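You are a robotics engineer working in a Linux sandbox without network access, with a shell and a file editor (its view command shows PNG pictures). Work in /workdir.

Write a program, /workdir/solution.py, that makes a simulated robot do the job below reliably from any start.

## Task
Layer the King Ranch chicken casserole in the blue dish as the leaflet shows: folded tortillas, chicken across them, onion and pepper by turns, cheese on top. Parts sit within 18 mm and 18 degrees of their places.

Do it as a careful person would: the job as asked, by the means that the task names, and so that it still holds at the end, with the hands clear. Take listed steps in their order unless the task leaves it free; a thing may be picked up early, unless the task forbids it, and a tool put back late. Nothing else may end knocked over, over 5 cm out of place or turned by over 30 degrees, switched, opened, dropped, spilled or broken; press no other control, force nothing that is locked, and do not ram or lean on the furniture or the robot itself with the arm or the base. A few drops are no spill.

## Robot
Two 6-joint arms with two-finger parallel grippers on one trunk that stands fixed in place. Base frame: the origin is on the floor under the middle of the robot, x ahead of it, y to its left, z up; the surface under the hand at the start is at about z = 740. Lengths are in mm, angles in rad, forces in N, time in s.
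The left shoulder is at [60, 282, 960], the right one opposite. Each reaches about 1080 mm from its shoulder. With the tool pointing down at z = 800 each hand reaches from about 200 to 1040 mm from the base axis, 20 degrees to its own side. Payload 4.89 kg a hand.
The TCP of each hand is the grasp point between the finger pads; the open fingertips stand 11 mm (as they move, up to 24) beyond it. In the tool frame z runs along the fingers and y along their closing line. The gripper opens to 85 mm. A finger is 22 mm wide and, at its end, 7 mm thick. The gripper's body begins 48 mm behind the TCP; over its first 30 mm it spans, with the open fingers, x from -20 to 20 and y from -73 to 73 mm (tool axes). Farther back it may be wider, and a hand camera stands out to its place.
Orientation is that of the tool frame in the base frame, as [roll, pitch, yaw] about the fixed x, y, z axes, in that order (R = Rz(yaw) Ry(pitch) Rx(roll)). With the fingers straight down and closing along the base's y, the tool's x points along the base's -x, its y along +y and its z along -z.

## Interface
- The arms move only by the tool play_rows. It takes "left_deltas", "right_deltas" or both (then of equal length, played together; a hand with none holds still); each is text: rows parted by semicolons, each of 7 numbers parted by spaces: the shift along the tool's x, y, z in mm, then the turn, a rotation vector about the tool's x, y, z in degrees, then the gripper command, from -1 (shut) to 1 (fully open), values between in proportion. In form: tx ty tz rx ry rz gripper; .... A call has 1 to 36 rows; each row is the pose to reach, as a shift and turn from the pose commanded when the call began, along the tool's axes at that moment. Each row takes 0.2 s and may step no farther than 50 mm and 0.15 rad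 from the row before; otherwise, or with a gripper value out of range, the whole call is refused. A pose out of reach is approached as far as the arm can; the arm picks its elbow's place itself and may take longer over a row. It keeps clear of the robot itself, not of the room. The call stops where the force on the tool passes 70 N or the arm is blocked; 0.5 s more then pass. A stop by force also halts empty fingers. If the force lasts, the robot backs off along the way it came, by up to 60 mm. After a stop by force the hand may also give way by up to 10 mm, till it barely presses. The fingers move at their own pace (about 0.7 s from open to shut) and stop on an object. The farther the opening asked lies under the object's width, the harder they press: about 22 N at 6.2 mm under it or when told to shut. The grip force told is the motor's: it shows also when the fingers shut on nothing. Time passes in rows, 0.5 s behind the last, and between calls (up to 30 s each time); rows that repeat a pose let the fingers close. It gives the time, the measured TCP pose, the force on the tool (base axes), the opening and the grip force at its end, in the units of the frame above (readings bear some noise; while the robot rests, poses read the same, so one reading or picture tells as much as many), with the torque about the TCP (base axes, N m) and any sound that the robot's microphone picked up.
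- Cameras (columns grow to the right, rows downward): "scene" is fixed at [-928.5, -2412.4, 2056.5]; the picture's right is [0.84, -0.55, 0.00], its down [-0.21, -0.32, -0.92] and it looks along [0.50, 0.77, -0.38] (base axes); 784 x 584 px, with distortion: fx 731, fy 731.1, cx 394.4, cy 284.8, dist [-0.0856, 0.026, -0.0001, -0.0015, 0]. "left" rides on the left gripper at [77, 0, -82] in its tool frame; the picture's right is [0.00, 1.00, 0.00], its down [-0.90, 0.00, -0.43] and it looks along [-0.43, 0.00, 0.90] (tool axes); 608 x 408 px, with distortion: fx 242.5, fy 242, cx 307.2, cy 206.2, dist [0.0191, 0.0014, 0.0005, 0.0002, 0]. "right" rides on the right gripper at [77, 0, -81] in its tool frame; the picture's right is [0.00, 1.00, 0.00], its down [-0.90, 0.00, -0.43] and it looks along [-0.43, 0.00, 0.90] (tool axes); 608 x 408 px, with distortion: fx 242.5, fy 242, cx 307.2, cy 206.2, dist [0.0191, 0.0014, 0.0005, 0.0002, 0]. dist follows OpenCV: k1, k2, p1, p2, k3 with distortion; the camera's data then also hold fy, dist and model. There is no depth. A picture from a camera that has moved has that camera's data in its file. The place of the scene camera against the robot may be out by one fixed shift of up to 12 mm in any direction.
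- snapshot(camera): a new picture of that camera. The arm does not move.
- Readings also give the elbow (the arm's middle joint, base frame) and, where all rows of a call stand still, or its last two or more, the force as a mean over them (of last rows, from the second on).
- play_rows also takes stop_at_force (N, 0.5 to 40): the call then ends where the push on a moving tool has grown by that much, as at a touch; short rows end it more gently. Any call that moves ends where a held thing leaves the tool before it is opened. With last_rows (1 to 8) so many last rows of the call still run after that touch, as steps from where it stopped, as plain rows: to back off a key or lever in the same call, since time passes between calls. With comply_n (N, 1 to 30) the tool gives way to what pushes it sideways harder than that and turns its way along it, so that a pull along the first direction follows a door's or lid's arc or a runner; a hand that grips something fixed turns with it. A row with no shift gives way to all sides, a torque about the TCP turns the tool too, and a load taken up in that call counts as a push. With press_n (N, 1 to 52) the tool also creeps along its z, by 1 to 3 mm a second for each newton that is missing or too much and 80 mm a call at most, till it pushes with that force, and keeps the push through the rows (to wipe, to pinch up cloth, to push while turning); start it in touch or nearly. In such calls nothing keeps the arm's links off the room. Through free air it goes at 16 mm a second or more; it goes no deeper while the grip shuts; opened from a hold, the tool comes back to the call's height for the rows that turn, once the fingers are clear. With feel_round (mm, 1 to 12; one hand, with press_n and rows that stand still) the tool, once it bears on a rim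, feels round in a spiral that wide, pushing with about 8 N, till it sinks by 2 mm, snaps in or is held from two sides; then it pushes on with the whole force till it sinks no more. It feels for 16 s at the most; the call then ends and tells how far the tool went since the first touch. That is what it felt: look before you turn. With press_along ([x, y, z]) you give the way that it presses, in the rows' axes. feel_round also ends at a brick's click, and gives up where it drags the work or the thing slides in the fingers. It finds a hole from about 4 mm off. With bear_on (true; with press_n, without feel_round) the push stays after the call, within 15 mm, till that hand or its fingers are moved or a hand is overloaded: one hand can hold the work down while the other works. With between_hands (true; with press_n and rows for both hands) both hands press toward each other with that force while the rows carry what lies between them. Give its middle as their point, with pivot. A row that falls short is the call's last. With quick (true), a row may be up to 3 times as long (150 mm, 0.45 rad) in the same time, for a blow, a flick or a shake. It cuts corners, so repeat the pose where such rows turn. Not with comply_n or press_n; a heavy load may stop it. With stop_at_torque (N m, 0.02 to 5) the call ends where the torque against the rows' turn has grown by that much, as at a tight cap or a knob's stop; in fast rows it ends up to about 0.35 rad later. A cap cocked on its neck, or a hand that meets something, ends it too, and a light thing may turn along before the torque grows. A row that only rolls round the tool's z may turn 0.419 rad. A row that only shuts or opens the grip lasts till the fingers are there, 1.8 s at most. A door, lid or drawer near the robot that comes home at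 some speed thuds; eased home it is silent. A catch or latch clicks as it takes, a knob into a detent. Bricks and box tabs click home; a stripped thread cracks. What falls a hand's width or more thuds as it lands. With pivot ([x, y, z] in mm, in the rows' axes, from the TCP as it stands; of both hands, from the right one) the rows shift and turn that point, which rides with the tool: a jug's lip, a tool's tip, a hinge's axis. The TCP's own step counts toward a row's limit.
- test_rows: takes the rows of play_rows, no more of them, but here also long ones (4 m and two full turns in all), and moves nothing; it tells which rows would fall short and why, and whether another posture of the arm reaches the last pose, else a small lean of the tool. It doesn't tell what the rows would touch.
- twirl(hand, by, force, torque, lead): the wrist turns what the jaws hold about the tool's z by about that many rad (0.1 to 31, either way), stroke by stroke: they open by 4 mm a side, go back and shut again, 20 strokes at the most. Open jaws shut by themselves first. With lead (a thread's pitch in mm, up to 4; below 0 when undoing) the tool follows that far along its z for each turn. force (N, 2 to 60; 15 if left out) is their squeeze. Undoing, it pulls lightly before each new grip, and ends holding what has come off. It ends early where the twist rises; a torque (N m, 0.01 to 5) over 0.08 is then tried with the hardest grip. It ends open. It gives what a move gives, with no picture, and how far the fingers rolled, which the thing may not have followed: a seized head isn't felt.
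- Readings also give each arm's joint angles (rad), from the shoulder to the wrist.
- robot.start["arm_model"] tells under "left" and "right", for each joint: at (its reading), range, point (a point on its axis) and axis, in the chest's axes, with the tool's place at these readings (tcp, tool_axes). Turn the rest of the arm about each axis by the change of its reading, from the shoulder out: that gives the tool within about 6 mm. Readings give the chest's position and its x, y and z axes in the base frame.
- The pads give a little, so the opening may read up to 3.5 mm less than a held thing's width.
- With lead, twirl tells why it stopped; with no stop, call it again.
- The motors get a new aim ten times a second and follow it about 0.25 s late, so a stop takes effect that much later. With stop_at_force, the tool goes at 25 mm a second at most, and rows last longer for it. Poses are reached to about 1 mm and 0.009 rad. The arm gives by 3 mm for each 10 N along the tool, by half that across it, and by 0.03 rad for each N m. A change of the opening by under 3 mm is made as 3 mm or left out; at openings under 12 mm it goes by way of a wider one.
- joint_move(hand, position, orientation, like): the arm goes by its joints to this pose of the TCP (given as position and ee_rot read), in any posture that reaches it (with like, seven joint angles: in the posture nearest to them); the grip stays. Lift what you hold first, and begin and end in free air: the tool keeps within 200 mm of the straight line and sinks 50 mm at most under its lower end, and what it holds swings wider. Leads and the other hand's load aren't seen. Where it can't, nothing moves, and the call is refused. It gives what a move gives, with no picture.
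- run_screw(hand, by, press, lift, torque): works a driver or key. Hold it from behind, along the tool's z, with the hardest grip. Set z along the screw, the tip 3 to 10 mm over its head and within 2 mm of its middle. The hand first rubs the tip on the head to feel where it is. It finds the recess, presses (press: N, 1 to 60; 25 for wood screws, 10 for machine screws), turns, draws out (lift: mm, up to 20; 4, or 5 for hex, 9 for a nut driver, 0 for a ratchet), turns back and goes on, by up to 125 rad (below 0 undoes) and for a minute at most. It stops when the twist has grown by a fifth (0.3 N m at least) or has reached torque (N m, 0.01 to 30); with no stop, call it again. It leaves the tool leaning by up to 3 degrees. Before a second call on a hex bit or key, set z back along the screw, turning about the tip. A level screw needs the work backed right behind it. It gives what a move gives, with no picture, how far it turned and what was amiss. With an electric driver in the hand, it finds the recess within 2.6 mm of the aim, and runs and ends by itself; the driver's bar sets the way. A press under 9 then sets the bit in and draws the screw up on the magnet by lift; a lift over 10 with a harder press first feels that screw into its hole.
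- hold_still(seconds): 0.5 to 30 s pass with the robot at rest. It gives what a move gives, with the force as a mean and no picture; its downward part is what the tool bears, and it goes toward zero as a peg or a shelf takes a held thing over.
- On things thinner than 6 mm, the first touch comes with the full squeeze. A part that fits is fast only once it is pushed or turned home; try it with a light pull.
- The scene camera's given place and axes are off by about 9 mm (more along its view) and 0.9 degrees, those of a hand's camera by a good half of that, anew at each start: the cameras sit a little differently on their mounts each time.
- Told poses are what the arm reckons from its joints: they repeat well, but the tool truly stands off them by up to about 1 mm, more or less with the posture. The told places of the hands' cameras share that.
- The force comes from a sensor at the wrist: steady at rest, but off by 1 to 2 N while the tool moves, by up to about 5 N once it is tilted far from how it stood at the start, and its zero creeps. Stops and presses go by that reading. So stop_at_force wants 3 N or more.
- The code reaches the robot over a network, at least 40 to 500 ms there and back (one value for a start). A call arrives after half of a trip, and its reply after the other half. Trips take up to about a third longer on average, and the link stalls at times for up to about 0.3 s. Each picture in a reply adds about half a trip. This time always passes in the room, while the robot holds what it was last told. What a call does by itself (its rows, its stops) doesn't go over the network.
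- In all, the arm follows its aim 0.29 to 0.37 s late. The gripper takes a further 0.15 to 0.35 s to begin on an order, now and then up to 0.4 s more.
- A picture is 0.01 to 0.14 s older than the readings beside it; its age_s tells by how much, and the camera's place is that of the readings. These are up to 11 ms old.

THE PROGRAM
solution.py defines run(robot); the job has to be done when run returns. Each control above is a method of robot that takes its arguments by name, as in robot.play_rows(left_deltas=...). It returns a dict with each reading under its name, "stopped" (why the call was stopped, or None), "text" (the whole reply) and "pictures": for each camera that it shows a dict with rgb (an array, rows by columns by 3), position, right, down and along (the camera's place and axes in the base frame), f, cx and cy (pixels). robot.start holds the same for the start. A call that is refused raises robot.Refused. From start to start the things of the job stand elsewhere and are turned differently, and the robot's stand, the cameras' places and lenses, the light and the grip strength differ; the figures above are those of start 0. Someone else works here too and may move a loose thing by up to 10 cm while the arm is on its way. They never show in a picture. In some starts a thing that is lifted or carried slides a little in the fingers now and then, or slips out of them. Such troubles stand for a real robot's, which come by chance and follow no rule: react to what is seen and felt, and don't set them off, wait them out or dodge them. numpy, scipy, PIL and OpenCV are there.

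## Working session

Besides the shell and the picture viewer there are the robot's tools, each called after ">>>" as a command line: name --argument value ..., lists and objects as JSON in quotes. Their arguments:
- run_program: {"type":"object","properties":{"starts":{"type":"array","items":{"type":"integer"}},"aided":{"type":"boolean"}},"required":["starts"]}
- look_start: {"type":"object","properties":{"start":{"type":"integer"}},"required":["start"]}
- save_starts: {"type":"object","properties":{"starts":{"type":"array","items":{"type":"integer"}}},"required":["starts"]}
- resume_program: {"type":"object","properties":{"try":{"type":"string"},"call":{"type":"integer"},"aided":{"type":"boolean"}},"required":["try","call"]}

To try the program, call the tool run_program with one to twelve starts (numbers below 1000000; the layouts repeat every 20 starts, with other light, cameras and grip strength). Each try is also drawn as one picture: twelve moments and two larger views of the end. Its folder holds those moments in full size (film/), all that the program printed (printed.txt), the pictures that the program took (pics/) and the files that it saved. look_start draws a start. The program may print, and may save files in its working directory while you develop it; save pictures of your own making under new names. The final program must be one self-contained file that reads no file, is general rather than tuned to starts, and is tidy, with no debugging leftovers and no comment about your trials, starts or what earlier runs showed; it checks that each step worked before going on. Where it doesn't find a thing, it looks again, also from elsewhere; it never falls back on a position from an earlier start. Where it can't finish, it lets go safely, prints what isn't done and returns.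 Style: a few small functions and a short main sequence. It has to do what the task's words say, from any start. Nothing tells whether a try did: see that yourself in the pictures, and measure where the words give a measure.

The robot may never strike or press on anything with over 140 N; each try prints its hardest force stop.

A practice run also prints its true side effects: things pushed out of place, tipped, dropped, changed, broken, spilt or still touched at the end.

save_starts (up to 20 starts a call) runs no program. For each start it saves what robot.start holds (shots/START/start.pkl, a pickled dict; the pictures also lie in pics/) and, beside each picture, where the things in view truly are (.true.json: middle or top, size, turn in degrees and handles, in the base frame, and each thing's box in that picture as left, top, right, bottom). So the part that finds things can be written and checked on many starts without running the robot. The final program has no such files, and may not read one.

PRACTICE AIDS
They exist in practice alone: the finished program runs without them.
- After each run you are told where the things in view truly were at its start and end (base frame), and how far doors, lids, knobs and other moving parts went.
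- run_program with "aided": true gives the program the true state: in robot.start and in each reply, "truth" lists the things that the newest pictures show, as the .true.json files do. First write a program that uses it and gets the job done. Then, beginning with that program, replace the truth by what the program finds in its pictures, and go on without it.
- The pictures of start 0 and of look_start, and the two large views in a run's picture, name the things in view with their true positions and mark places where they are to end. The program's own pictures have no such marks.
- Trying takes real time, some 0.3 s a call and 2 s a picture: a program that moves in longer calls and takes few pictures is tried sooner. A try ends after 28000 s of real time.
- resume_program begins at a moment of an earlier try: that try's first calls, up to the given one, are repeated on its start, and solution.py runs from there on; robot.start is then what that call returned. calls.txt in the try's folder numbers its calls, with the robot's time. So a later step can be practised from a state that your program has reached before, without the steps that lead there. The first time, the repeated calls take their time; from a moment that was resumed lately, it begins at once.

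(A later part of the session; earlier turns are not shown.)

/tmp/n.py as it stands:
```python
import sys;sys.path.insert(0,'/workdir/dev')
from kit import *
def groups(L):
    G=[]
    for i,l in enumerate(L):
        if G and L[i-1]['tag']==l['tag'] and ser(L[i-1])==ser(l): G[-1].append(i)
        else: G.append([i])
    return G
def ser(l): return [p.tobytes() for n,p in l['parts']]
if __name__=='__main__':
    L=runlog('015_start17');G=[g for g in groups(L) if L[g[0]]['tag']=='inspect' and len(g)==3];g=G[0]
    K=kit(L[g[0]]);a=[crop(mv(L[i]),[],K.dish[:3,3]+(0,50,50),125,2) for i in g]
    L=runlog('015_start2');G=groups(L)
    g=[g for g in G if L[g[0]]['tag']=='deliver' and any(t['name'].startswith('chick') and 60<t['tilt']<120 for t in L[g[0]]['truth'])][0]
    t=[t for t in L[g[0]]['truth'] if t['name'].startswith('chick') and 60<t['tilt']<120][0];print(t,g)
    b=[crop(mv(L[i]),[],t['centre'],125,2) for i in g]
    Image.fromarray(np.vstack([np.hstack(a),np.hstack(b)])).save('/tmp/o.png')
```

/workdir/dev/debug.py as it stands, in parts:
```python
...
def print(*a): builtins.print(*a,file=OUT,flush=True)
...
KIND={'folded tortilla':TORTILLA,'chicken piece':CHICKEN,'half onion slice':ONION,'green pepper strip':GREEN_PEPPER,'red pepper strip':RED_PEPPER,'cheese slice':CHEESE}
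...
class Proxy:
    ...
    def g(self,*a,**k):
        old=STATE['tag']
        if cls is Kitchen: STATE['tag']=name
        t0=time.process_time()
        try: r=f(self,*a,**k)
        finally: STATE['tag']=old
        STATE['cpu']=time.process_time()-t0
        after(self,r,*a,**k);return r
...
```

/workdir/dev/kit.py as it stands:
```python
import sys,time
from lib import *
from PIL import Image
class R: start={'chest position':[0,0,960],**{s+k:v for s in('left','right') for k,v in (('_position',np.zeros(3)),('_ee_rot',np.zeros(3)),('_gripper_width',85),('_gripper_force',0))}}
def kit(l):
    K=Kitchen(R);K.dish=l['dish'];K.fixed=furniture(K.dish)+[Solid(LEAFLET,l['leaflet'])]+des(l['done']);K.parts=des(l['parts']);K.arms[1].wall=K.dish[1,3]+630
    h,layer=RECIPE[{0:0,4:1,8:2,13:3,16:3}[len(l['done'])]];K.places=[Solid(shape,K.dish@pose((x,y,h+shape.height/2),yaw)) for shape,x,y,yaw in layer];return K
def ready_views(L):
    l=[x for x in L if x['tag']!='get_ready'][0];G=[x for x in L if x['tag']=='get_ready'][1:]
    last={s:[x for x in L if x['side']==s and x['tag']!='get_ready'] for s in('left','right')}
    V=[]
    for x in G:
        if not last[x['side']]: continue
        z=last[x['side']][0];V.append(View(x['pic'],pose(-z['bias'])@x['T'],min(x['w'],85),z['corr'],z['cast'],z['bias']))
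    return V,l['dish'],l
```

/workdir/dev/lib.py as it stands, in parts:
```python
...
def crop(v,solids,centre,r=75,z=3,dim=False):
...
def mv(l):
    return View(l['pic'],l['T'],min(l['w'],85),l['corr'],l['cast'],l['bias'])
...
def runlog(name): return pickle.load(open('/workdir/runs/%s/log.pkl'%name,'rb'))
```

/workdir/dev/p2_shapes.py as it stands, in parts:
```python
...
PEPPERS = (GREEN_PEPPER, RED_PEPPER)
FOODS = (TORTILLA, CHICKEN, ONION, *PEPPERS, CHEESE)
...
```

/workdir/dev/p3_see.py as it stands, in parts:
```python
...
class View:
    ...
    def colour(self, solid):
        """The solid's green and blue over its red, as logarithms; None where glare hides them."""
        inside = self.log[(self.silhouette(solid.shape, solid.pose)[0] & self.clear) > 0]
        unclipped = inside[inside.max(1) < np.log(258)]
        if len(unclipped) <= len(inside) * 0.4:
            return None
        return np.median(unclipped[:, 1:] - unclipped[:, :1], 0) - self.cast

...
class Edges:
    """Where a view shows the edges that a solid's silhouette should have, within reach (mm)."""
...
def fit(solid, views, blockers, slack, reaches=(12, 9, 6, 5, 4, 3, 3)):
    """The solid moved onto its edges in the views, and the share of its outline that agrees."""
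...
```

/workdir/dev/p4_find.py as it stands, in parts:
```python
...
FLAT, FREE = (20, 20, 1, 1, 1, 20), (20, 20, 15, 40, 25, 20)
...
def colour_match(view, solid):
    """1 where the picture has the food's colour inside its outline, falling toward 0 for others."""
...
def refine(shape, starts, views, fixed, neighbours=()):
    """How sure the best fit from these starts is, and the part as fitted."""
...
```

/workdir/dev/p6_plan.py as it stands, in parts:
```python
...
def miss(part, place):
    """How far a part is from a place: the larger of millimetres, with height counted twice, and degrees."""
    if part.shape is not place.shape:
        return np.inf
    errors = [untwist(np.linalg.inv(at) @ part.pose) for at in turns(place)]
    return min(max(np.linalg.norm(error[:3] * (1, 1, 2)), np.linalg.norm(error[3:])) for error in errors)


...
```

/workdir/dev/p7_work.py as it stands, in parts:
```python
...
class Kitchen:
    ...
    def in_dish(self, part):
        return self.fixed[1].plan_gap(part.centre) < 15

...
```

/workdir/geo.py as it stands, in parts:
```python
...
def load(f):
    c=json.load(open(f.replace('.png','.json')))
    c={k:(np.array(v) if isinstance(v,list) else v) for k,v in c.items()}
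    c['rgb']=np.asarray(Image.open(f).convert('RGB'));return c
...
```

>>> run_program --starts '[25,29,33,24,26,28,30,31]' --aided true

```text
start 25: the program ran to its end; ended at 1055 s after 406 calls; force stops 0; side effects: none; picture: runs/017_start25/film.png
truly, at the start (base frame, mm): folded tortilla middle [565.0, 245.0, 761.0], turned -90.0 degrees; folded tortilla middle [565.0, 325.0, 761.0], turned -90.0 degrees; folded tortilla middle [735.0, 245.0, 761.0], turned -90.0 degrees; folded tortilla middle [840.0, 366.0, 757.0], turned -179.0 degrees; chicken piece middle [530.0, -236.0, 763.0], turned -90.0 degrees; chicken piece middle [607.0, -261.0, 763.0], turned -94.0 degrees; chicken piece middle [690.0, -236.0, 763.0], turned -90.0 degrees; chicken piece middle [770.0, -236.0, 763.0], turned -90.0 degrees; half onion slice middle [450.0, -204.0, 754.0], turned 5.0 degrees; half onion slice middle [654.0, -408.0, 756.0], turned -144.0 degrees; half onion slice middle [791.0, -359.0, 761.0], turned 141.0 degrees; green pepper strip middle [509.0, 414.0, 761.0], turned 169.0 degrees; red pepper strip middle [753.0, 340.0, 761.0], turned -40.0 degrees; cheese slice middle [781.0, 150.0, 759.0], turned -4.0 degrees; cheese slice middle [714.0, 33.0, 759.0], turned 96.0 degrees; cheese slice middle [790.0, -47.0, 759.0], turned -73.0 degrees
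truly, at the end (base frame, mm): folded tortilla middle [581.0, 53.0, 769.0], turned -90.0 degrees; folded tortilla middle [581.0, -73.0, 769.0], turned -90.0 degrees; folded tortilla middle [580.0, 112.0, 769.0], turned -91.0 degrees; folded tortilla middle [580.0, -11.0, 769.0], turned -90.0 degrees; chicken piece middle [613.0, 82.0, 785.0], turned -90.0 degrees; chicken piece middle [544.0, -42.0, 785.0], turned -90.0 degrees; chicken piece middle [543.0, 82.0, 785.0], turned -90.0 degrees; chicken piece middle [613.0, -42.0, 785.0], turned -90.0 degrees; half onion slice middle [579.0, 19.0, 801.0], turned -90.0 degrees; half onion slice middle [578.0, -79.0, 801.0], turned -91.0 degrees; half onion slice middle [575.0, 115.0, 801.0], turned -90.0 degrees; green pepper strip middle [580.0, 68.0, 801.0], turned -90.0 degrees; red pepper strip middle [580.0, -28.0, 801.0], turned -90.0 degrees; cheese slice middle [580.0, -68.0, 813.0], turned 90.0 degrees; cheese slice middle [580.0, 20.0, 813.0], turned 90.0 degrees; cheese slice middle [579.0, 107.0, 813.0], turned -90.0 degrees

start 29: the program ran to its end; ended at 802 s after 377 calls; force stops 0; side effects: none; picture: runs/017_start29/film.png
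truly, at the start (base frame, mm): folded tortilla middle [615.0, 195.0, 761.0], turned -90.0 degrees; folded tortilla middle [615.0, 275.0, 761.0], turned -90.0 degrees; folded tortilla middle [818.0, 186.0, 761.0], turned -92.0 degrees; folded tortilla middle [897.0, 321.0, 755.0], turned 0.0 degrees; chicken piece middle [563.0, -257.0, 763.0], turned 160.0 degrees; chicken piece middle [660.0, -286.0, 763.0], turned -90.0 degrees; chicken piece middle [740.0, -286.0, 763.0], turned -90.0 degrees; chicken piece middle [858.0, -279.0, 763.0], turned 111.0 degrees; half onion slice middle [595.0, -447.0, 759.0], turned 29.0 degrees; half onion slice middle [700.0, -426.0, 761.0], turned -21.0 degrees; half onion slice middle [892.0, -431.0, 756.0], turned -18.0 degrees; green pepper strip middle [551.0, 404.0, 752.0], turned -159.0 degrees; red pepper strip middle [778.0, 392.0, 758.0], turned -167.0 degrees; cheese slice middle [771.0, -32.0, 759.0], turned -85.0 degrees; cheese slice middle [769.0, -153.0, 759.0], turned -87.0 degrees; cheese slice middle [835.0, -138.0, 759.0], turned -90.0 degrees
truly, at the end (base frame, mm): folded tortilla middle [631.0, -62.0, 769.0], turned -90.0 degrees; folded tortilla middle [632.0, -123.0, 769.0], turned -91.0 degrees; folded tortilla middle [631.0, 63.0, 769.0], turned -90.0 degrees; folded tortilla middle [630.0, 4.0, 769.0], turned -90.0 degrees; chicken piece middle [594.0, -92.0, 785.0], turned 89.0 degrees; chicken piece middle [663.0, -91.0, 785.0], turned -90.0 degrees; chicken piece middle [595.0, 32.0, 785.0], turned -90.0 degrees; chicken piece middle [663.0, 31.0, 785.0], turned 90.0 degrees; half onion slice middle [627.0, -126.0, 801.0], turned -91.0 degrees; half onion slice middle [628.0, 67.0, 801.0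], turned -89.0 degrees; half onion slice middle [627.0, -30.0, 801.0], turned -89.0 degrees; green pepper strip middle [631.0, 17.0, 801.0], turned -90.0 degrees; red pepper strip middle [631.0, -77.0, 801.0], turned -92.0 degrees; cheese slice middle [631.0, -117.0, 813.0], turned -90.0 degrees; cheese slice middle [630.0, -30.0, 813.0], turned -90.0 degrees; cheese slice middle [628.0, 57.0, 813.0], turned -90.0 degrees

start 33: the program ran to its end; ended at 1610 s after 748 calls; force stops 0; side effects: none; picture: runs/017_start33/film.png
truly, at the start (base frame, mm): folded tortilla middle [615.0, 245.0, 761.0], turned -90.0 degrees; folded tortilla middle [615.0, 325.0, 761.0], turned -90.0 degrees; folded tortilla middle [785.0, 245.0, 761.0], turned -90.0 degrees; folded tortilla middle [896.0, 371.0, 755.0], turned 0.0 degrees; chicken piece middle [533.0, -207.0, 763.0], turned -13.0 degrees; chicken piece middle [660.0, -236.0, 763.0], turned -90.0 degrees; chicken piece middle [740.0, -236.0, 763.0], turned -90.0 degrees; chicken piece middle [856.0, -237.0, 763.0], turned 176.0 degrees; half onion slice middle [543.0, -398.0, 758.0], turned -121.0 degrees; half onion slice middle [689.0, -399.0, 758.0], turned -157.0 degrees; half onion slice middle [840.0, -327.0, 761.0], turned -40.0 degrees; green pepper strip middle [640.0, 452.0, 752.0], turned 169.0 degrees; red pepper strip middle [745.0, 405.0, 761.0], turned -104.0 degrees; cheese slice middle [804.0, 159.0, 759.0], turned 137.0 degrees; cheese slice middle [792.0, 33.0, 759.0], turned -84.0 degrees; cheese slice middle [823.0, -151.0, 759.0], turned 79.0 degrees
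truly, at the end (base frame, mm): folded tortilla middle [631.0, 52.0, 769.0], turned -90.0 degrees; folded tortilla middle [631.0, 114.0, 769.0], turned -91.0 degrees; folded tortilla middle [632.0, -73.0, 769.0], turned -90.0 degrees; folded tortilla middle [629.0, -10.0, 769.0], turned -90.0 degrees; chicken piece middle [665.0, -42.0, 785.0], turned -90.0 degrees; chicken piece middle [596.0, 83.0, 785.0], turned -90.0 degrees; chicken piece middle [664.0, 82.0, 785.0], turned -90.0 degrees; chicken piece middle [596.0, -41.0, 785.0], turned -89.0 degrees; half onion slice middle [630.0, 19.0, 801.0], turned -90.0 degrees; half onion slice middle [630.0, -76.0, 801.0], turned -90.0 degrees; half onion slice middle [630.0, 118.0, 801.0], turned -90.0 degrees; green pepper strip middle [630.0, 69.0, 801.0], turned -91.0 degrees; red pepper strip middle [632.0, -27.0, 801.0], turned -89.0 degrees; cheese slice middle [630.0, -66.0, 813.0], turned 90.0 degrees; cheese slice middle [633.0, -68.0, 823.0], turned -90.0 degrees; cheese slice middle [630.0, 108.0, 813.0], turned 90.0 degrees

start 24: the program ran to its end; ended at 894 s after 398 calls; force stops 0; side effects: none; picture: runs/017_start24/film.png
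truly, at the start (base frame, mm): folded tortilla middle [675.0, 310.0, 761.0], turned 92.0 degrees; folded tortilla middle [665.0, 375.0, 761.0], turned -90.0 degrees; folded tortilla middle [835.0, 295.0, 761.0], turned -90.0 degrees; folded tortilla middle [835.0, 375.0, 761.0], turned -90.0 degrees; chicken piece middle [585.0, -153.0, 763.0], turned 158.0 degrees; chicken piece middle [710.0, -186.0, 763.0], turned -90.0 degrees; chicken piece middle [790.0, -186.0, 763.0], turned -90.0 degrees; chicken piece middle [883.0, -176.0, 763.0], turned -109.0 degrees; half onion slice middle [560.0, -342.0, 759.0], turned -68.0 degrees; half onion slice middle [806.0, -334.0, 761.0], turned 162.0 degrees; half onion slice middle [926.0, -292.0, 761.0], turned -71.0 degrees; green pepper strip middle [649.0, 474.0, 761.0], turned -58.0 degrees; red pepper strip middle [842.0, 496.0, 747.0], turned -106.0 degrees; cheese slice middle [865.0, 205.0, 759.0], turned -127.0 degrees; cheese slice middle [837.0, 63.0, 759.0], turned -126.0 degrees; cheese slice middle [845.0, -55.0, 759.0], turned -10.0 degrees
truly, at the end (base frame, mm): folded tortilla middle [681.0, 103.0, 769.0], turned -90.0 degrees; folded tortilla middle [680.0, 39.0, 769.0], turned -90.0 degrees; folded tortilla middle [681.0, -23.0, 769.0], turned -91.0 degrees; folded tortilla middle [681.0, 164.0, 769.0], turned -90.0 degrees; chicken piece middle [645.0, 132.0, 785.0], turned 89.0 degrees; chicken piece middle [712.0, 8.0, 785.0], turned -91.0 degrees; chicken piece middle [645.0, 16.0, 785.0], turned -90.0 degrees; chicken piece middle [714.0, 132.0, 785.0], turned -90.0 degrees; half onion slice middle [679.0, 69.0, 801.0], turned -89.0 degrees; half onion slice middle [678.0, -29.0, 801.0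], turned -89.0 degrees; half onion slice middle [680.0, 165.0, 801.0], turned -90.0 degrees; green pepper strip middle [681.0, 119.0, 801.0], turned -90.0 degrees; red pepper strip middle [681.0, 23.0, 801.0], turned -86.0 degrees; cheese slice middle [681.0, 157.0, 813.0], turned -90.0 degrees; cheese slice middle [681.0, -18.0, 813.0], turned -89.0 degrees; cheese slice middle [678.0, 70.0, 813.0], turned 90.0 degrees

start 26: the program ran to its end; ended at 979 s after 381 calls; force stops 0; side effects: none; picture: runs/017_start26/film.png
truly, at the start (base frame, mm): folded tortilla middle [565.0, 195.0, 761.0], turned -90.0 degrees; folded tortilla middle [485.0, 273.0, 761.0], turned 83.0 degrees; folded tortilla middle [735.0, 195.0, 761.0], turned -90.0 degrees; folded tortilla middle [735.0, 275.0, 761.0], turned -90.0 degrees; chicken piece middle [506.0, -301.0, 763.0], turned 28.0 degrees; chicken piece middle [610.0, -286.0, 763.0], turned -90.0 degrees; chicken piece middle [690.0, -286.0, 763.0], turned -90.0 degrees; chicken piece middle [788.0, -324.0, 763.0], turned 152.0 degrees; half onion slice middle [466.0, -451.0, 758.0], turned 17.0 degrees; half onion slice middle [650.0, -398.0, 761.0], turned -90.0 degrees; half onion slice middle [832.0, -449.0, 758.0], turned -8.0 degrees; green pepper strip middle [482.0, 368.0, 761.0], turned 110.0 degrees; red pepper strip middle [700.0, 368.0, 761.0], turned 101.0 degrees; cheese slice middle [763.0, 98.0, 759.0], turned 139.0 degrees; cheese slice middle [819.0, -31.0, 759.0], turned -96.0 degrees; cheese slice middle [788.0, -124.0, 759.0], turned 8.0 degrees
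truly, at the end (base frame, mm): folded tortilla middle [580.0, -63.0, 769.0], turned -90.0 degrees; folded tortilla middle [578.0, 63.0, 769.0], turned -90.0 degrees; folded tortilla middle [580.0, -122.0, 769.0], turned -89.0 degrees; folded tortilla middle [580.0, 2.0, 769.0], turned -90.0 degrees; chicken piece middle [615.0, 29.0, 785.0], turned 89.0 degrees; chicken piece middle [547.0, 32.0, 785.0], turned -90.0 degrees; chicken piece middle [547.0, -92.0, 785.0], turned -90.0 degrees; chicken piece middle [616.0, -91.0, 785.0], turned 91.0 degrees; half onion slice middle [581.0, -31.0, 801.0], turned -91.0 degrees; half onion slice middle [581.0, 67.0, 801.0], turned -90.0 degrees; half onion slice middle [580.0, -127.0, 801.0], turned -91.0 degrees; green pepper strip middle [578.0, 19.0, 801.0], turned -90.0 degrees; red pepper strip middle [578.0, -81.0, 801.0], turned -91.0 degrees; cheese slice middle [580.0, -30.0, 813.0], turned 90.0 degrees; cheese slice middle [581.0, 58.0, 813.0], turned -91.0 degrees; cheese slice middle [581.0, -117.0, 813.0], turned 90.0 degrees

start 28: the program ran to its end; ended at 982 s after 386 calls; force stops 0; side effects: none; picture: runs/017_start28/film.png
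truly, at the start (base frame, mm): folded tortilla middle [500.0, 299.0, 761.0], turned 84.0 degrees; folded tortilla middle [565.0, 375.0, 761.0], turned -90.0 degrees; folded tortilla middle [735.0, 295.0, 761.0], turned -90.0 degrees; folded tortilla middle [735.0, 375.0, 761.0], turned -90.0 degrees; chicken piece middle [502.0, -203.0, 763.0], turned 158.0 degrees; chicken piece middle [610.0, -186.0, 763.0], turned -90.0 degrees; chicken piece middle [690.0, -186.0, 763.0], turned -90.0 degrees; chicken piece middle [806.0, -221.0, 763.0], turned 25.0 degrees; half onion slice middle [505.0, -334.0, 761.0], turned -72.0 degrees; half onion slice middle [649.0, -324.0, 761.0], turned 174.0 degrees; half onion slice middle [840.0, -340.0, 756.0], turned 173.0 degrees; green pepper strip middle [496.0, 489.0, 758.0], turned -139.0 degrees; red pepper strip middle [764.0, 467.0, 761.0], turned -96.0 degrees; cheese slice middle [785.0, 178.0, 759.0], turned -90.0 degrees; cheese slice middle [785.0, 70.0, 759.0], turned -90.0 degrees; cheese slice middle [717.0, -23.0, 759.0], turned -99.0 degrees
truly, at the end (base frame, mm): folded tortilla middle [580.0, 103.0, 769.0], turned -90.0 degrees; folded tortilla middle [580.0, 164.0, 769.0], turned -89.0 degrees; folded tortilla middle [581.0, -24.0, 769.0], turned -90.0 degrees; folded tortilla middle [580.0, 38.0, 769.0], turned -90.0 degrees; chicken piece middle [545.0, 132.0, 785.0], turned 90.0 degrees; chicken piece middle [613.0, 8.0, 785.0], turned -91.0 degrees; chicken piece middle [546.0, 8.0, 785.0], turned -90.0 degrees; chicken piece middle [614.0, 133.0, 785.0], turned 90.0 degrees; half onion slice middle [581.0, 167.0, 801.0], turned -91.0 degrees; half onion slice middle [579.0, -26.0, 801.0],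 turned -89.0 degrees; half onion slice middle [579.0, 72.0, 801.0], turned -90.0 degrees; green pepper strip middle [579.0, 117.0, 801.0], turned -90.0 degrees; red pepper strip middle [578.0, 18.0, 801.0], turned -90.0 degrees; cheese slice middle [580.0, -18.0, 813.0], turned -89.0 degrees; cheese slice middle [580.0, 157.0, 813.0], turned -90.0 degrees; cheese slice middle [580.0, 69.0, 813.0], turned -90.0 degrees

start 30: the program ran to its end; ended at 907 s after 392 calls; force stops 0; side effects: none; picture: runs/017_start30/film.png
truly, at the start (base frame, mm): folded tortilla middle [565.0, 245.0, 761.0], turned -90.0 degrees; folded tortilla middle [565.0, 325.0, 761.0], turned -90.0 degrees; folded tortilla middle [735.0, 245.0, 761.0], turned -90.0 degrees; folded tortilla middle [819.0, 395.0, 761.0], turned 36.0 degrees; chicken piece middle [530.0, -236.0, 763.0], turned -90.0 degrees; chicken piece middle [610.0, -236.0, 763.0], turned -90.0 degrees; chicken piece middle [708.0, -238.0, 763.0], turned -92.0 degrees; chicken piece middle [827.0, -241.0, 763.0], turned 1.0 degrees; half onion slice middle [563.0, -390.0, 761.0], turned 20.0 degrees; half onion slice middle [659.0, -402.0, 757.0], turned -22.0 degrees; half onion slice middle [816.0, -405.0, 757.0], turned -10.0 degrees; green pepper strip middle [535.0, 405.0, 761.0], turned 44.0 degrees; red pepper strip middle [674.0, 409.0, 761.0], turned -142.0 degrees; cheese slice middle [727.0, 121.0, 759.0], turned 0.0 degrees; cheese slice middle [785.0, 20.0, 759.0], turned -90.0 degrees; cheese slice middle [803.0, -177.0, 759.0], turned 6.0 degrees
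truly, at the end (base frame, mm): folded tortilla middle [580.0, -11.0, 769.0], turned -90.0 degrees; folded tortilla middle [581.0, -73.0, 769.0], turned -90.0 degrees; folded tortilla middle [581.0, 53.0, 769.0], turned -91.0 degrees; folded tortilla middle [580.0, 111.0, 769.0], turned -90.0 degrees; chicken piece middle [614.0, -43.0, 785.0], turned -90.0 degrees; chicken piece middle [546.0, 81.0, 785.0], turned -90.0 degrees; chicken piece middle [614.0, 82.0, 785.0], turned -90.0 degrees; chicken piece middle [545.0, -41.0, 785.0], turned 90.0 degrees; half onion slice middle [579.0, -70.0, 801.0], turned -90.0 degrees; half onion slice middle [580.0, 19.0, 801.0], turned -90.0 degrees; half onion slice middle [579.0, 117.0, 801.0], turned -90.0 degrees; green pepper strip middle [580.0, 68.0, 801.0], turned -91.0 degrees; red pepper strip middle [581.0, -30.0, 801.0], turned -90.0 degrees; cheese slice middle [579.0, -68.0, 813.0], turned 91.0 degrees; cheese slice middle [579.0, 108.0, 813.0], turned -90.0 degrees; cheese slice middle [579.0, 21.0, 813.0], turned 90.0 degrees

start 31: the program ran to its end; ended at 1008 s after 378 calls; force stops 0; side effects: none; picture: runs/017_start31/film.png
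truly, at the start (base frame, mm): folded tortilla middle [565.0, 245.0, 761.0], turned -90.0 degrees; folded tortilla middle [519.0, 408.0, 761.0], turned -11.0 degrees; folded tortilla middle [735.0, 245.0, 761.0], turned -90.0 degrees; folded tortilla middle [735.0, 325.0, 761.0], turned -90.0 degrees; chicken piece middle [435.0, -73.0, 749.0], turned 84.0 degrees; chicken piece middle [610.0, -236.0, 763.0], turned -90.0 degrees; chicken piece middle [690.0, -236.0, 763.0], turned -90.0 degrees; chicken piece middle [770.0, -236.0, 763.0], turned -90.0 degrees; half onion slice middle [439.0, -251.0, 754.0], turned 113.0 degrees; half onion slice middle [646.0, -382.0, 761.0], turned -29.0 degrees; half onion slice middle [730.0, -363.0, 761.0], turned 3.0 degrees; green pepper strip middle [436.0, 178.0, 747.0], turned 176.0 degrees; red pepper strip middle [775.0, 440.0, 759.0], turned -175.0 degrees; cheese slice middle [743.0, 156.0, 759.0], turned -118.0 degrees; cheese slice middle [761.0, 46.0, 759.0], turned -108.0 degrees; cheese slice middle [775.0, -106.0, 759.0], turned 90.0 degrees
truly, at the end (base frame, mm): folded tortilla middle [580.0, -11.0, 769.0], turned -90.0 degrees; folded tortilla middle [580.0, 114.0, 769.0], turned -91.0 degrees; folded tortilla middle [581.0, 51.0, 769.0], turned -90.0 degrees; folded tortilla middle [579.0, -74.0, 769.0], turned -90.0 degrees; chicken piece middle [547.0, -42.0, 785.0], turned 90.0 degrees; chicken piece middle [546.0, 82.0, 785.0], turned -90.0 degrees; chicken piece middle [615.0, -42.0, 785.0], turned -92.0 degrees; chicken piece middle [615.0, 82.0, 785.0], turned -91.0 degrees; half onion slice middle [581.0, 21.0, 801.0], turned -90.0 degrees; half onion slice middle [580.0, 118.0, 801.0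], turned -90.0 degrees; half onion slice middle [580.0, -76.0, 801.0], turned -90.0 degrees; green pepper strip middle [579.0, 68.0, 801.0], turned -90.0 degrees; red pepper strip middle [580.0, -28.0, 801.0], turned -91.0 degrees; cheese slice middle [580.0, -68.0, 813.0], turned -90.0 degrees; cheese slice middle [580.0, 19.0, 813.0], turned -90.0 degrees; cheese slice middle [580.0, 107.0, 813.0], turned 89.0 degrees
```

```bash
cd /workdir/runs; for d in 017_*; do echo "== $d"; grep -E "SLID|STOP|False|GONE|SEARCH|REGRASP|> None|put None|RESULT|Trace|Error|DRAG|FAULT|Not fin|END" $d/log.txt | cut -c1-170 | head -14; done
```

```text
== 017_start24
  pick False last 0.61 8.9
   inhand err [-0.7 -0.5  6.4] yaw -1 tilt 0 0 SLID
   SLIDE seen [9. 0. 0.]
   inhand err [-10.2  -0.6   5.9] yaw -1 tilt 0 0 SLID
   inhand err [ 0.1  5.1 -0.4] yaw 4 tilt 0 0 SLID
   inhand err [0.8 0.  5.5] yaw 0 tilt 5 5 SLID
   STOP 301 put stopped in row 11 (right hand): the force on the tool changed by as mu [679.5, 66.0, 824.9] [0.1, -0.2, 1.8] 43.2 5.4
   STOP 320 put stopped in row 5 (right hand): the held thing left the tool; the comma [827.6, -33.7, 866.6] [-0.5, -0.8, 0.4] 47.3 0.0
  put None
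RESULT worst 9 []
END t=894 cpu=164
== 017_start25
  SEARCH [4, 4, 3, 1, 1, 3]
  pick False last 0.17 7.8
#135 t=374 examine GONE tortilla@[260.1 346.3 757. ] y-89 t29 None None
RESULT worst 5 []
END t=1055 cpu=146
== 017_start26
  pick False last 0.20 8.3
#192 t=497 examine GONE chicken@[ 110.  -255.9  761.6] y90 t1 None None
RESULT worst 4 []
END t=979 cpu=104
== 017_start28
   STOP 309 put stopped in row 7 (right hand): the held thing left the tool; the comma [665.7, 122.4, 865.9] [-0.3, -0.2, 1.3] 47.3 0.0
  put None
RESULT worst 4 []
END t=982 cpu=117
== 017_start29
RESULT worst 4 []
END t=802 cpu=104
== 017_start30
  pick False last 0.16 7.7
   STOP 213 put stopped in row 10 (right hand): the held thing left the tool; the comm [704.1, -167.5, 874.5] [-0.4, -0.5, -1.6] 41.2 0.2
  put None
   inhand err [-0.4 -0.4  7. ] yaw -0 tilt 3 0 SLID
   STOP 254 put stopped in row 12 (left hand): the force on the tool changed by as muc [581.0, 60.8, 827.3] [0.3, -0.5, 2.6] 9.2 6.8
  put None
RESULT worst 9 []
END t=906 cpu=126
== 017_start31
   inhand err [ 0.6 -0.8  5.6] yaw 0 tilt 20 20 SLID
   STOP 181 drag stopped in row 15 (right hand): the force on the tool changed by as mu [435.9, -71.8, 781.8] [-0.2, -0.2, 1.3] 0.0 21.4
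  DRAG True chicken@[-166.5  -80.7  748.4] y84 t0 cpu 10
RESULT worst 3 []
END t=1008 cpu=139
== 017_start33
  pick False last 0.88 1.0
  pick False last 0.88 0.6
   STOP 114 drag stopped in row 12 (left hand): the force on the tool changed by as muc [897.8, 372.2, 787.8] [1.3, -0.1, 1.9] 0.0 16.8
  DRAG True tortilla@[279.3 373.4 752.8] y90 t19 cpu 2
  plan 1 tortilla@[ -0. -32. 769.] y-0 t0 -> None cpu 2
  plan 1 tortilla@[ -0. -32. 769.] y-0 t0 -> None cpu 3
   STOP 131 drag stopped in row 18 (left hand): the force on the tool changed by as muc [909.9, 382.1, 778.3] [0.9, 0.0, 1.9] 0.0 10.6
  DRAG True tortilla@[304.  360.8 749.2] y90 t9 cpu 2
   STOP 418 put stopped in row 10 (left hand): the force on the tool changed by as muc [630.8, -80.1, 840.5] [0.3, -0.3, 1.4] 49.6 4.6
   STOP 459 put stopped in row 8 (left hand): the force on the tool changed by as much [630.5, -67.4, 842.5] [-0.2, 0.0, 0.4] 50.4 5.3
  put None
   STOP 484 put stopped in row 9 (right hand): the force on the tool changed by as muc [629.5, -69.0, 840.7] [0.2, -0.5, 1.1] 49.6 4.7
   STOP 499 drag stopped in row 14 (right hand): the force on the tool changed by as mu [627.0, -69.3, 851.8] [0.7, -0.5, 0.8] 0.0 15.2
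  DRAG True cheese@[ -0.1 -88.  821. ] y89 t2 cpu 8
```

```bash
cd /workdir/runs; grep -n "cheese" 017_start33/log.txt | head -3; awk '/plan . cheese/{f=1} f' 017_start33/log.txt | cut -c1-230 | head -70
```

```text
164:  plan 3 cheese@[  0.1  88.  813. ] y90 t0 -> right cost 0.6 open 64 tilt 1 held [-0.   0.  18.6]  cpu 0
165:#368 t=849 examine cheese@[ 192.4 -170.5  758.2] y79 t1 1.01 err [-1.3 -0.1 -0.8] tilt 0
166:  plan 1 cheese@[  0.1  88.  813. ] y90 t0 -> right cost 0.6 open 64 tilt 1 held [-0.   0.  18.6]  cpu 0
  plan 3 cheese@[  0.1  88.  813. ] y90 t0 -> right cost 0.6 open 64 tilt 1 held [-0.   0.  18.6]  cpu 0
#368 t=849 examine cheese@[ 192.4 -170.5  758.2] y79 t1 1.01 err [-1.3 -0.1 -0.8] tilt 0
  plan 1 cheese@[  0.1  88.  813. ] y90 t0 -> right cost 0.6 open 64 tilt 1 held [-0.   0.  18.6]  cpu 0
   grip 47.5 -> 49.9 4.2N
  pick True last 0.99 1.2
   inhand err [-0.  -0.9 -0.6] yaw 0 tilt 1 0 
   grip 55.0 -> 55.6 0.1N
  put cheese@[  0.1  88.  813. ] y90 t0
  seen che 0 87 813 y90 t0
  truth che 1 89 813 y90 t0
  plan 2 cheese@[ -0.1 -88.  813. ] y90 t0 -> left cost 0.5 open 64 tilt 0 held [-0.   0.  18.6]  cpu 0
#389 t=892 examine cheese@[173.3 139.8 757.3] y137 t0 1.01 err [-1.5  0.2 -1.7] tilt 0
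  plan 1 cheese@[ -0.1 -88.  813. ] y90 t0 -> left cost 1.1 open 64 tilt 0 held [-0.   0.  19.6]  cpu 0
   grip 47.5 -> 49.6 4.5N
  pick True last 1.00 3.1
   inhand err [ 0.5 -0.4 -2. ] yaw 0 tilt 0 0 
   grip 55.0 -> 55.6 0.2N
  put cheese@[ -0.1 -88.  813. ] y90 t0
  seen che -1 87 812 y90 t0
  truth che 1 -88 813 y90 t0 | che 1 89 813 y90 t0
  plan 1 cheese@[ -0.1 -88.  813. ] y90 t0 -> left cost 5.0 open 59 tilt 0 held [-13.    0.   18.6]  cpu 0
#409 t=932 examine cheese@[161.   13.6 757.3] y96 t0 0.96 err [-1.8 -0.  -1.7] tilt 0
  plan 1 cheese@[ -0.1 -88.  813. ] y90 t0 -> left cost 5.6 open 59 tilt 0 held [-13.    0.   19.6]  cpu 0
   grip 47.5 -> 49.6 4.4N
  pick True last 0.99 2.2
   inhand err [ 0.2 -1.6 -1.7] yaw 0 tilt 0 0 
   STOP 418 put stopped in row 10 (left hand): the force on the tool changed by as muc [630.8, -80.1, 840.5] [0.3, -0.3, 1.4] 49.6 4.6
   ease short 8.0
   grip 55.0 -> 55.6 0.0N
  put cheese@[ -0.1 -88.  813. ] y90 t0
  seen che -1 87 812 y90 t0 | che 0 -87 821 y89 t9
  truth che 1 -88 813 y90 t0 | che 1 -87 823 y-90 t0 | che 1 89 813 y90 t0
  plan 1 cheese@[ -0.1 -88.  813. ] y90 t0 -> left cost 1.1 open 64 tilt 9 held [-0.   0.  18.6]  cpu 0
#430 t=969 examine cheese@[ -0.2 -89.6 814.1] y89 t0 0.74 err [-1.  -1.2  1.1] tilt 0
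  plan 1 cheese@[ -0.1 -88.  813. ] y90 t0 -> left cost 0.5 open 64 tilt 0 held [-0.   0.  18.6]  cpu 0
   grip 47.5 -> 49.9 4.5N
  pick True last 0.80 1.7
   inhand err [-0.8 -0.7  1.1] yaw 0 tilt 0 0 
   grip 55.0 -> 55.6 0.0N
  put cheese@[ -0.1 -88.  813. ] y90 t0
  seen che -1 87 812 y90 t0 | che -1 -86 821 y88 t11
  truth che 0 -87 813 y90 t0 | che 0 -86 823 y-90 t0 | che 1 89 813 y90 t0
  plan 1 cheese@[ -0.1 -88.  813. ] y90 t0 -> left cost 1.2 open 64 tilt 11 held [-0.   0.  18.6]  cpu 0
#450 t=1005 examine cheese@[ -1.3 -87.  821.9] y90 t9 0.77 err [-1.1 -0.6 -1.1] tilt 0
  plan 1 cheese@[ -0.1 -88.  813. ] y90 t0 -> left cost 1.0 open 64 tilt 9 held [-0.   0.  18.6]  cpu 0
   grip 47.5 -> 50.4 5.2N
  pick True last 0.80 4.3
   inhand err [-1.  -0.5 -1.2] yaw 0 tilt 8 0 
   STOP 459 put stopped in row 8 (left hand): the force on the tool changed by as much [630.5, -67.4, 842.5] [-0.2, 0.0, 0.4] 50.4 5.3
   ease short 12.0
  put None
   inhand err [-1.1 -0.1 -1.3] yaw 0 tilt 8 0 
   grip 55.0 -> 54.8 0.0N
  put cheese@[  -0.3 -240.   759. ] y90 t0
  seen che -1 87 812 y91 t0
  truth che -1 -87 813 y90 t0 | che 1 89 813 y90 t0
  plan 1 cheese@[ -0.1 -88.  813. ] y90 t0 -> right cost 0.5 open 64 tilt 0 held [-0.   0.  18.6]  cpu 0
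#475 t=1057 examine cheese@[  -1.2 -238.7  758.5] y90 t0 0.94 err [-2.  -0.3 -0.5] tilt 0
  plan 1 cheese@[ -0.1 -88.  813. ] y90 t0 -> right cost 0.5 open 64 tilt 0 held [-0.   0.  18.6]  cpu 0
   grip 47.5 -> 49.6 4.9N
  pick True last 0.97 1.4
   inhand err [-0.1 -0.2 -0.3] yaw 0 tilt 0 0 
   STOP 484 put stopped in row 9 (right hand): the force on the tool changed by as muc [629.5, -69.0, 840.7] [0.2, -0.5, 1.1] 49.6 4.7
   ease short 9.0
   grip 55.0 -> 55.6 0.1N
  put cheese@[ -0.1 -88.  813. ] y90 t0
  seen che 0 87 812 y90 t1 | che -4 -87 828 y91 t2
  truth che -1 -87 813 y90 t0 | che 0 -87 823 y-90 t0 | che 1 89 813 y90 t0
  plan 1 cheese@[ -0.1 -88.  813. ] y90 t0 -> right cost 0.6 open 64 tilt 2 held [-0.   0.  18.6]  cpu 0
#496 t=1094 examine cheese@[ -2.2 -88.7 821. ] y89 t2 0.81 err [-1.9 -1.3 -2. ] tilt 0
```

```bash
cd /workdir/dev; cat > /tmp/a1.py <<'EOF'
import sys;sys.path.insert(0,'/workdir/dev');sys.path.insert(0,'/tmp')
from kit import *
from n import groups
L=runlog('017_start33');G=[g for g in groups(L) if L[g[0]]['tag']=='inspect' and 395<L[g[0]]['n']<410];g=G[0]
K=kit(L[g[0]]);V=[mv(L[i]) for i in g]
known=[p for p in K.parts if K.in_dish(p)]
rows=[]
for old in known:
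    part,sure=fit(old,V,[K.fixed[0]]+[o for o in known if o is not old],FLAT)
    print(part.centre-K.dish[:3,3],'sure %.2f'%sure,[('%.2f'%colour_match(v,part),v.colour(part)) for v in V],[ '%.2f'%Edges(v,part,3,K.fixed[:1]).share for v in V], refine(old.shape,[(old.pose,FLAT)],V,K.fixed)[0])
    rows.append(np.hstack([crop(v,s,old.centre,60,3) for v in V for s in([],[part])]))
np.set_printoptions(precision=2);print(V[0].cast,[v.colour(part) for v in V])
Image.fromarray(np.vstack(rows)).save('/tmp/o.png')
EOF
python /tmp/a1.py
```

```text
[-0.9 87.  58.1] sure 0.83 [('1.00', array([-0.2, -0.7])), ('0.99', array([-0.2, -1.1]))] ['1.00', '1.00'] 0.8579422857315475
[ -1.5 -88.9  58.8] sure 0.73 [('0.60', array([-0. , -0.3])), ('0.54', array([-0. , -0.2]))] ['1.00', '1.00'] 0.45673803867606505
[-0.15 -0.49] [array([-0.04, -0.27]), array([-0.04, -0.23])]
```

View /tmp/o.png

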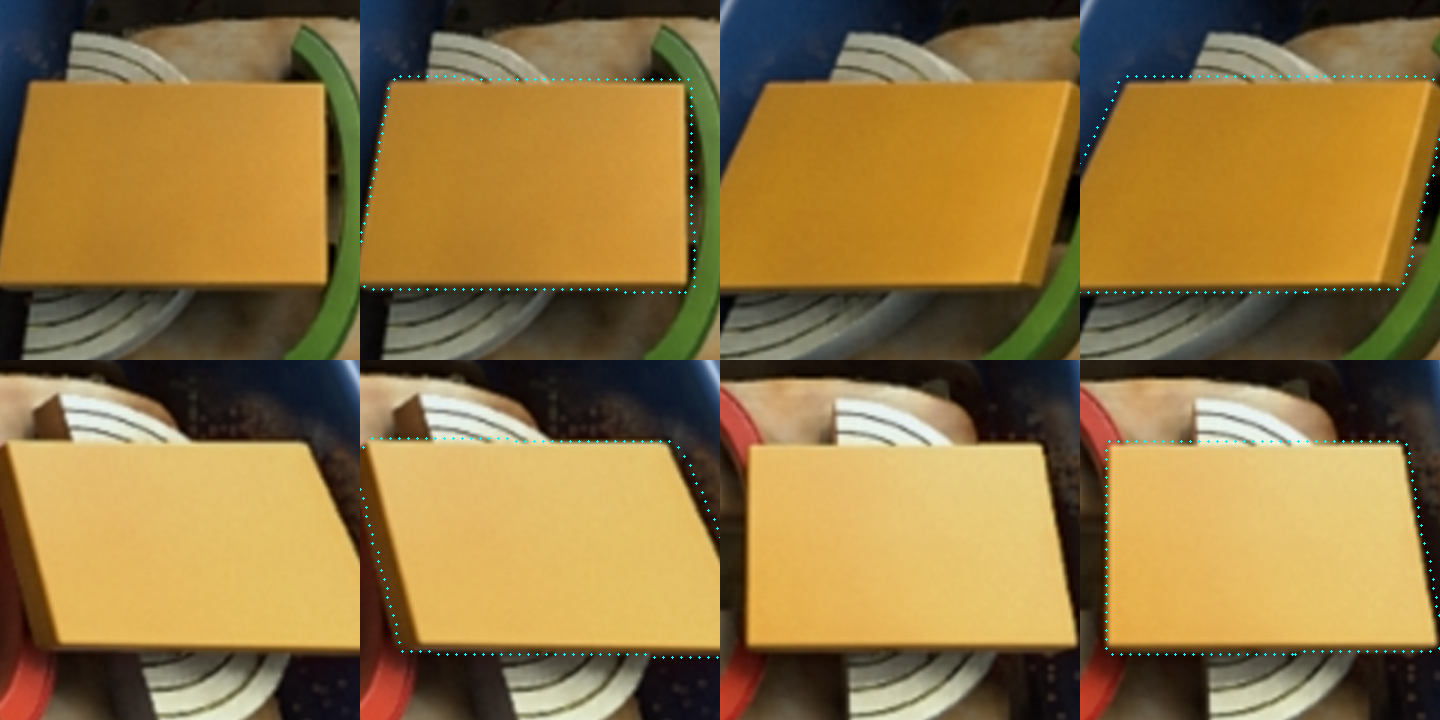

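```bash
cd /workdir/dev; cat > /tmp/a2.py <<'EOF'
import sys;sys.path.insert(0,'/workdir/dev');sys.path.insert(0,'/tmp')
from kit import *
from n import groups
import glob,os
from multiprocessing import Pool
def one(name):
    out=[]
    try: L=runlog(name)
    except Exception: return out
    for g in groups(L):
        l=L[g[0]]
        if l['tag']!='inspect' or len(g)!=2 or l.get('leaflet') is None or not l['truth']: continue
        K=kit(l);V=[mv(L[i]) for i in g]
        T=[t for t in l['truth'] if t['name'] in KIND]
        for pl in K.places:
            d=[(np.linalg.norm(pl.centre-t['centre']),t['tilt']) for t in T if KIND[t['name']] is pl.shape]
            d=min(d) if d else (999,0)
            part,sure=fit(pl,V,[K.fixed[0]],FLAT)
            out.append((name,l['n'],pl.shape.name,d,sure,[v.colour(part) for v in V],V[0].cast.copy(),miss(part,pl)))
    return out
names=sorted(os.path.basename(p) for p in glob.glob('/workdir/runs/01[1247]_*'))
with Pool(2) as P_: R=sum(P_.map(one,names),[])
pickle.dump(R,open('/tmp/a2.pkl','wb'));print(len(R))
EOF
time python /tmp/a2.py
cat > /tmp/a3.py <<'EOF'
import sys;sys.path.insert(0,'/workdir/dev')
from kit import *
np.set_printoptions(precision=2)
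R=pickle.load(open('/tmp/a2.pkl','rb'))
def cm(c,sh):
    if c is None: return 0.0 if sh in PEPPERS else .95
    return np.exp(-max(0,np.linalg.norm((c-sh.colour)/(np.array([.03,.1])+.2*np.abs(sh.colour)))-1.3)**2/4)
for f in FOODS:
    for lab,test in (('present',lambda d:d[0]<12 and d[1]<5),('absent',lambda d:d[0]>40)):
        X=[r for r in R if r[2]==f.name and test(r[3])]
        e=np.array([r[4] for r in X]);c=np.array([max(cm(c,f) for c in r[5]) for r in X]);q=[0,2,10,50] if lab=='present' else [50,90,98,100]
        print(f.name,lab,len(X),'edge',np.percentile(e,q),'col',np.percentile(c,q),'prod',np.percentile(e*c,q))
EOF
python /tmp/a3.py
```

```text
1713
tortilla present 269 edge [0.73 0.81 0.83 0.88] col [1. 1. 1. 1.] prod [0.73 0.81 0.83 0.88]
tortilla absent 167 edge [0.28 0.34 0.4  0.42] col [0.69 0.86 0.88 0.93] prod [0.2  0.27 0.35 0.36]
chicken present 260 edge [0.7  0.77 0.85 0.9 ] col [0.91 0.95 1.   1.  ] prod [0.67 0.77 0.85 0.9 ]
chicken absent 156 edge [0.35 0.4  0.42 0.44] col [0.41 0.53 0.66 0.92] prod [0.13 0.19 0.25 0.33]
onion present 226 edge [0.58 0.63 0.72 0.92] col [1. 1. 1. 1.] prod [0.58 0.63 0.72 0.92]
onion absent 152 edge [0.25 0.44 0.51 0.56] col [0.28 0.62 0.7  0.78] prod [0.07 0.27 0.31 0.32]
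green pepper present 100 edge [0.73 0.76 0.79 0.83] col [1. 1. 1. 1.] prod [0.73 0.76 0.79 0.83]
green pepper absent 26 edge [0.07 0.09 0.12 0.12] col [0.25 0.33 0.37 0.37] prod [0.02 0.03 0.03 0.03]
red pepper present 50 edge [0.76 0.78 0.8  0.84] col [1. 1. 1. 1.] prod [0.76 0.78 0.8  0.84]
red pepper absent 76 edge [0.22 0.3  0.35 0.39] col [0.04 0.06 0.07 0.13] prod [0.01 0.02 0.02 0.04]
cheese present 154 edge [0.52 0.73 0.79 0.84] col [0.6  0.86 1.   1.  ] prod [0.44 0.57 0.78 0.84]
cheese absent 77 edge [0.2  0.34 0.37 0.41] col [0.   0.01 0.02 0.03] prod [0.   0.   0.   0.01]
real	0m46.084s
user	1m18.105s
sys	0m3.162s
```

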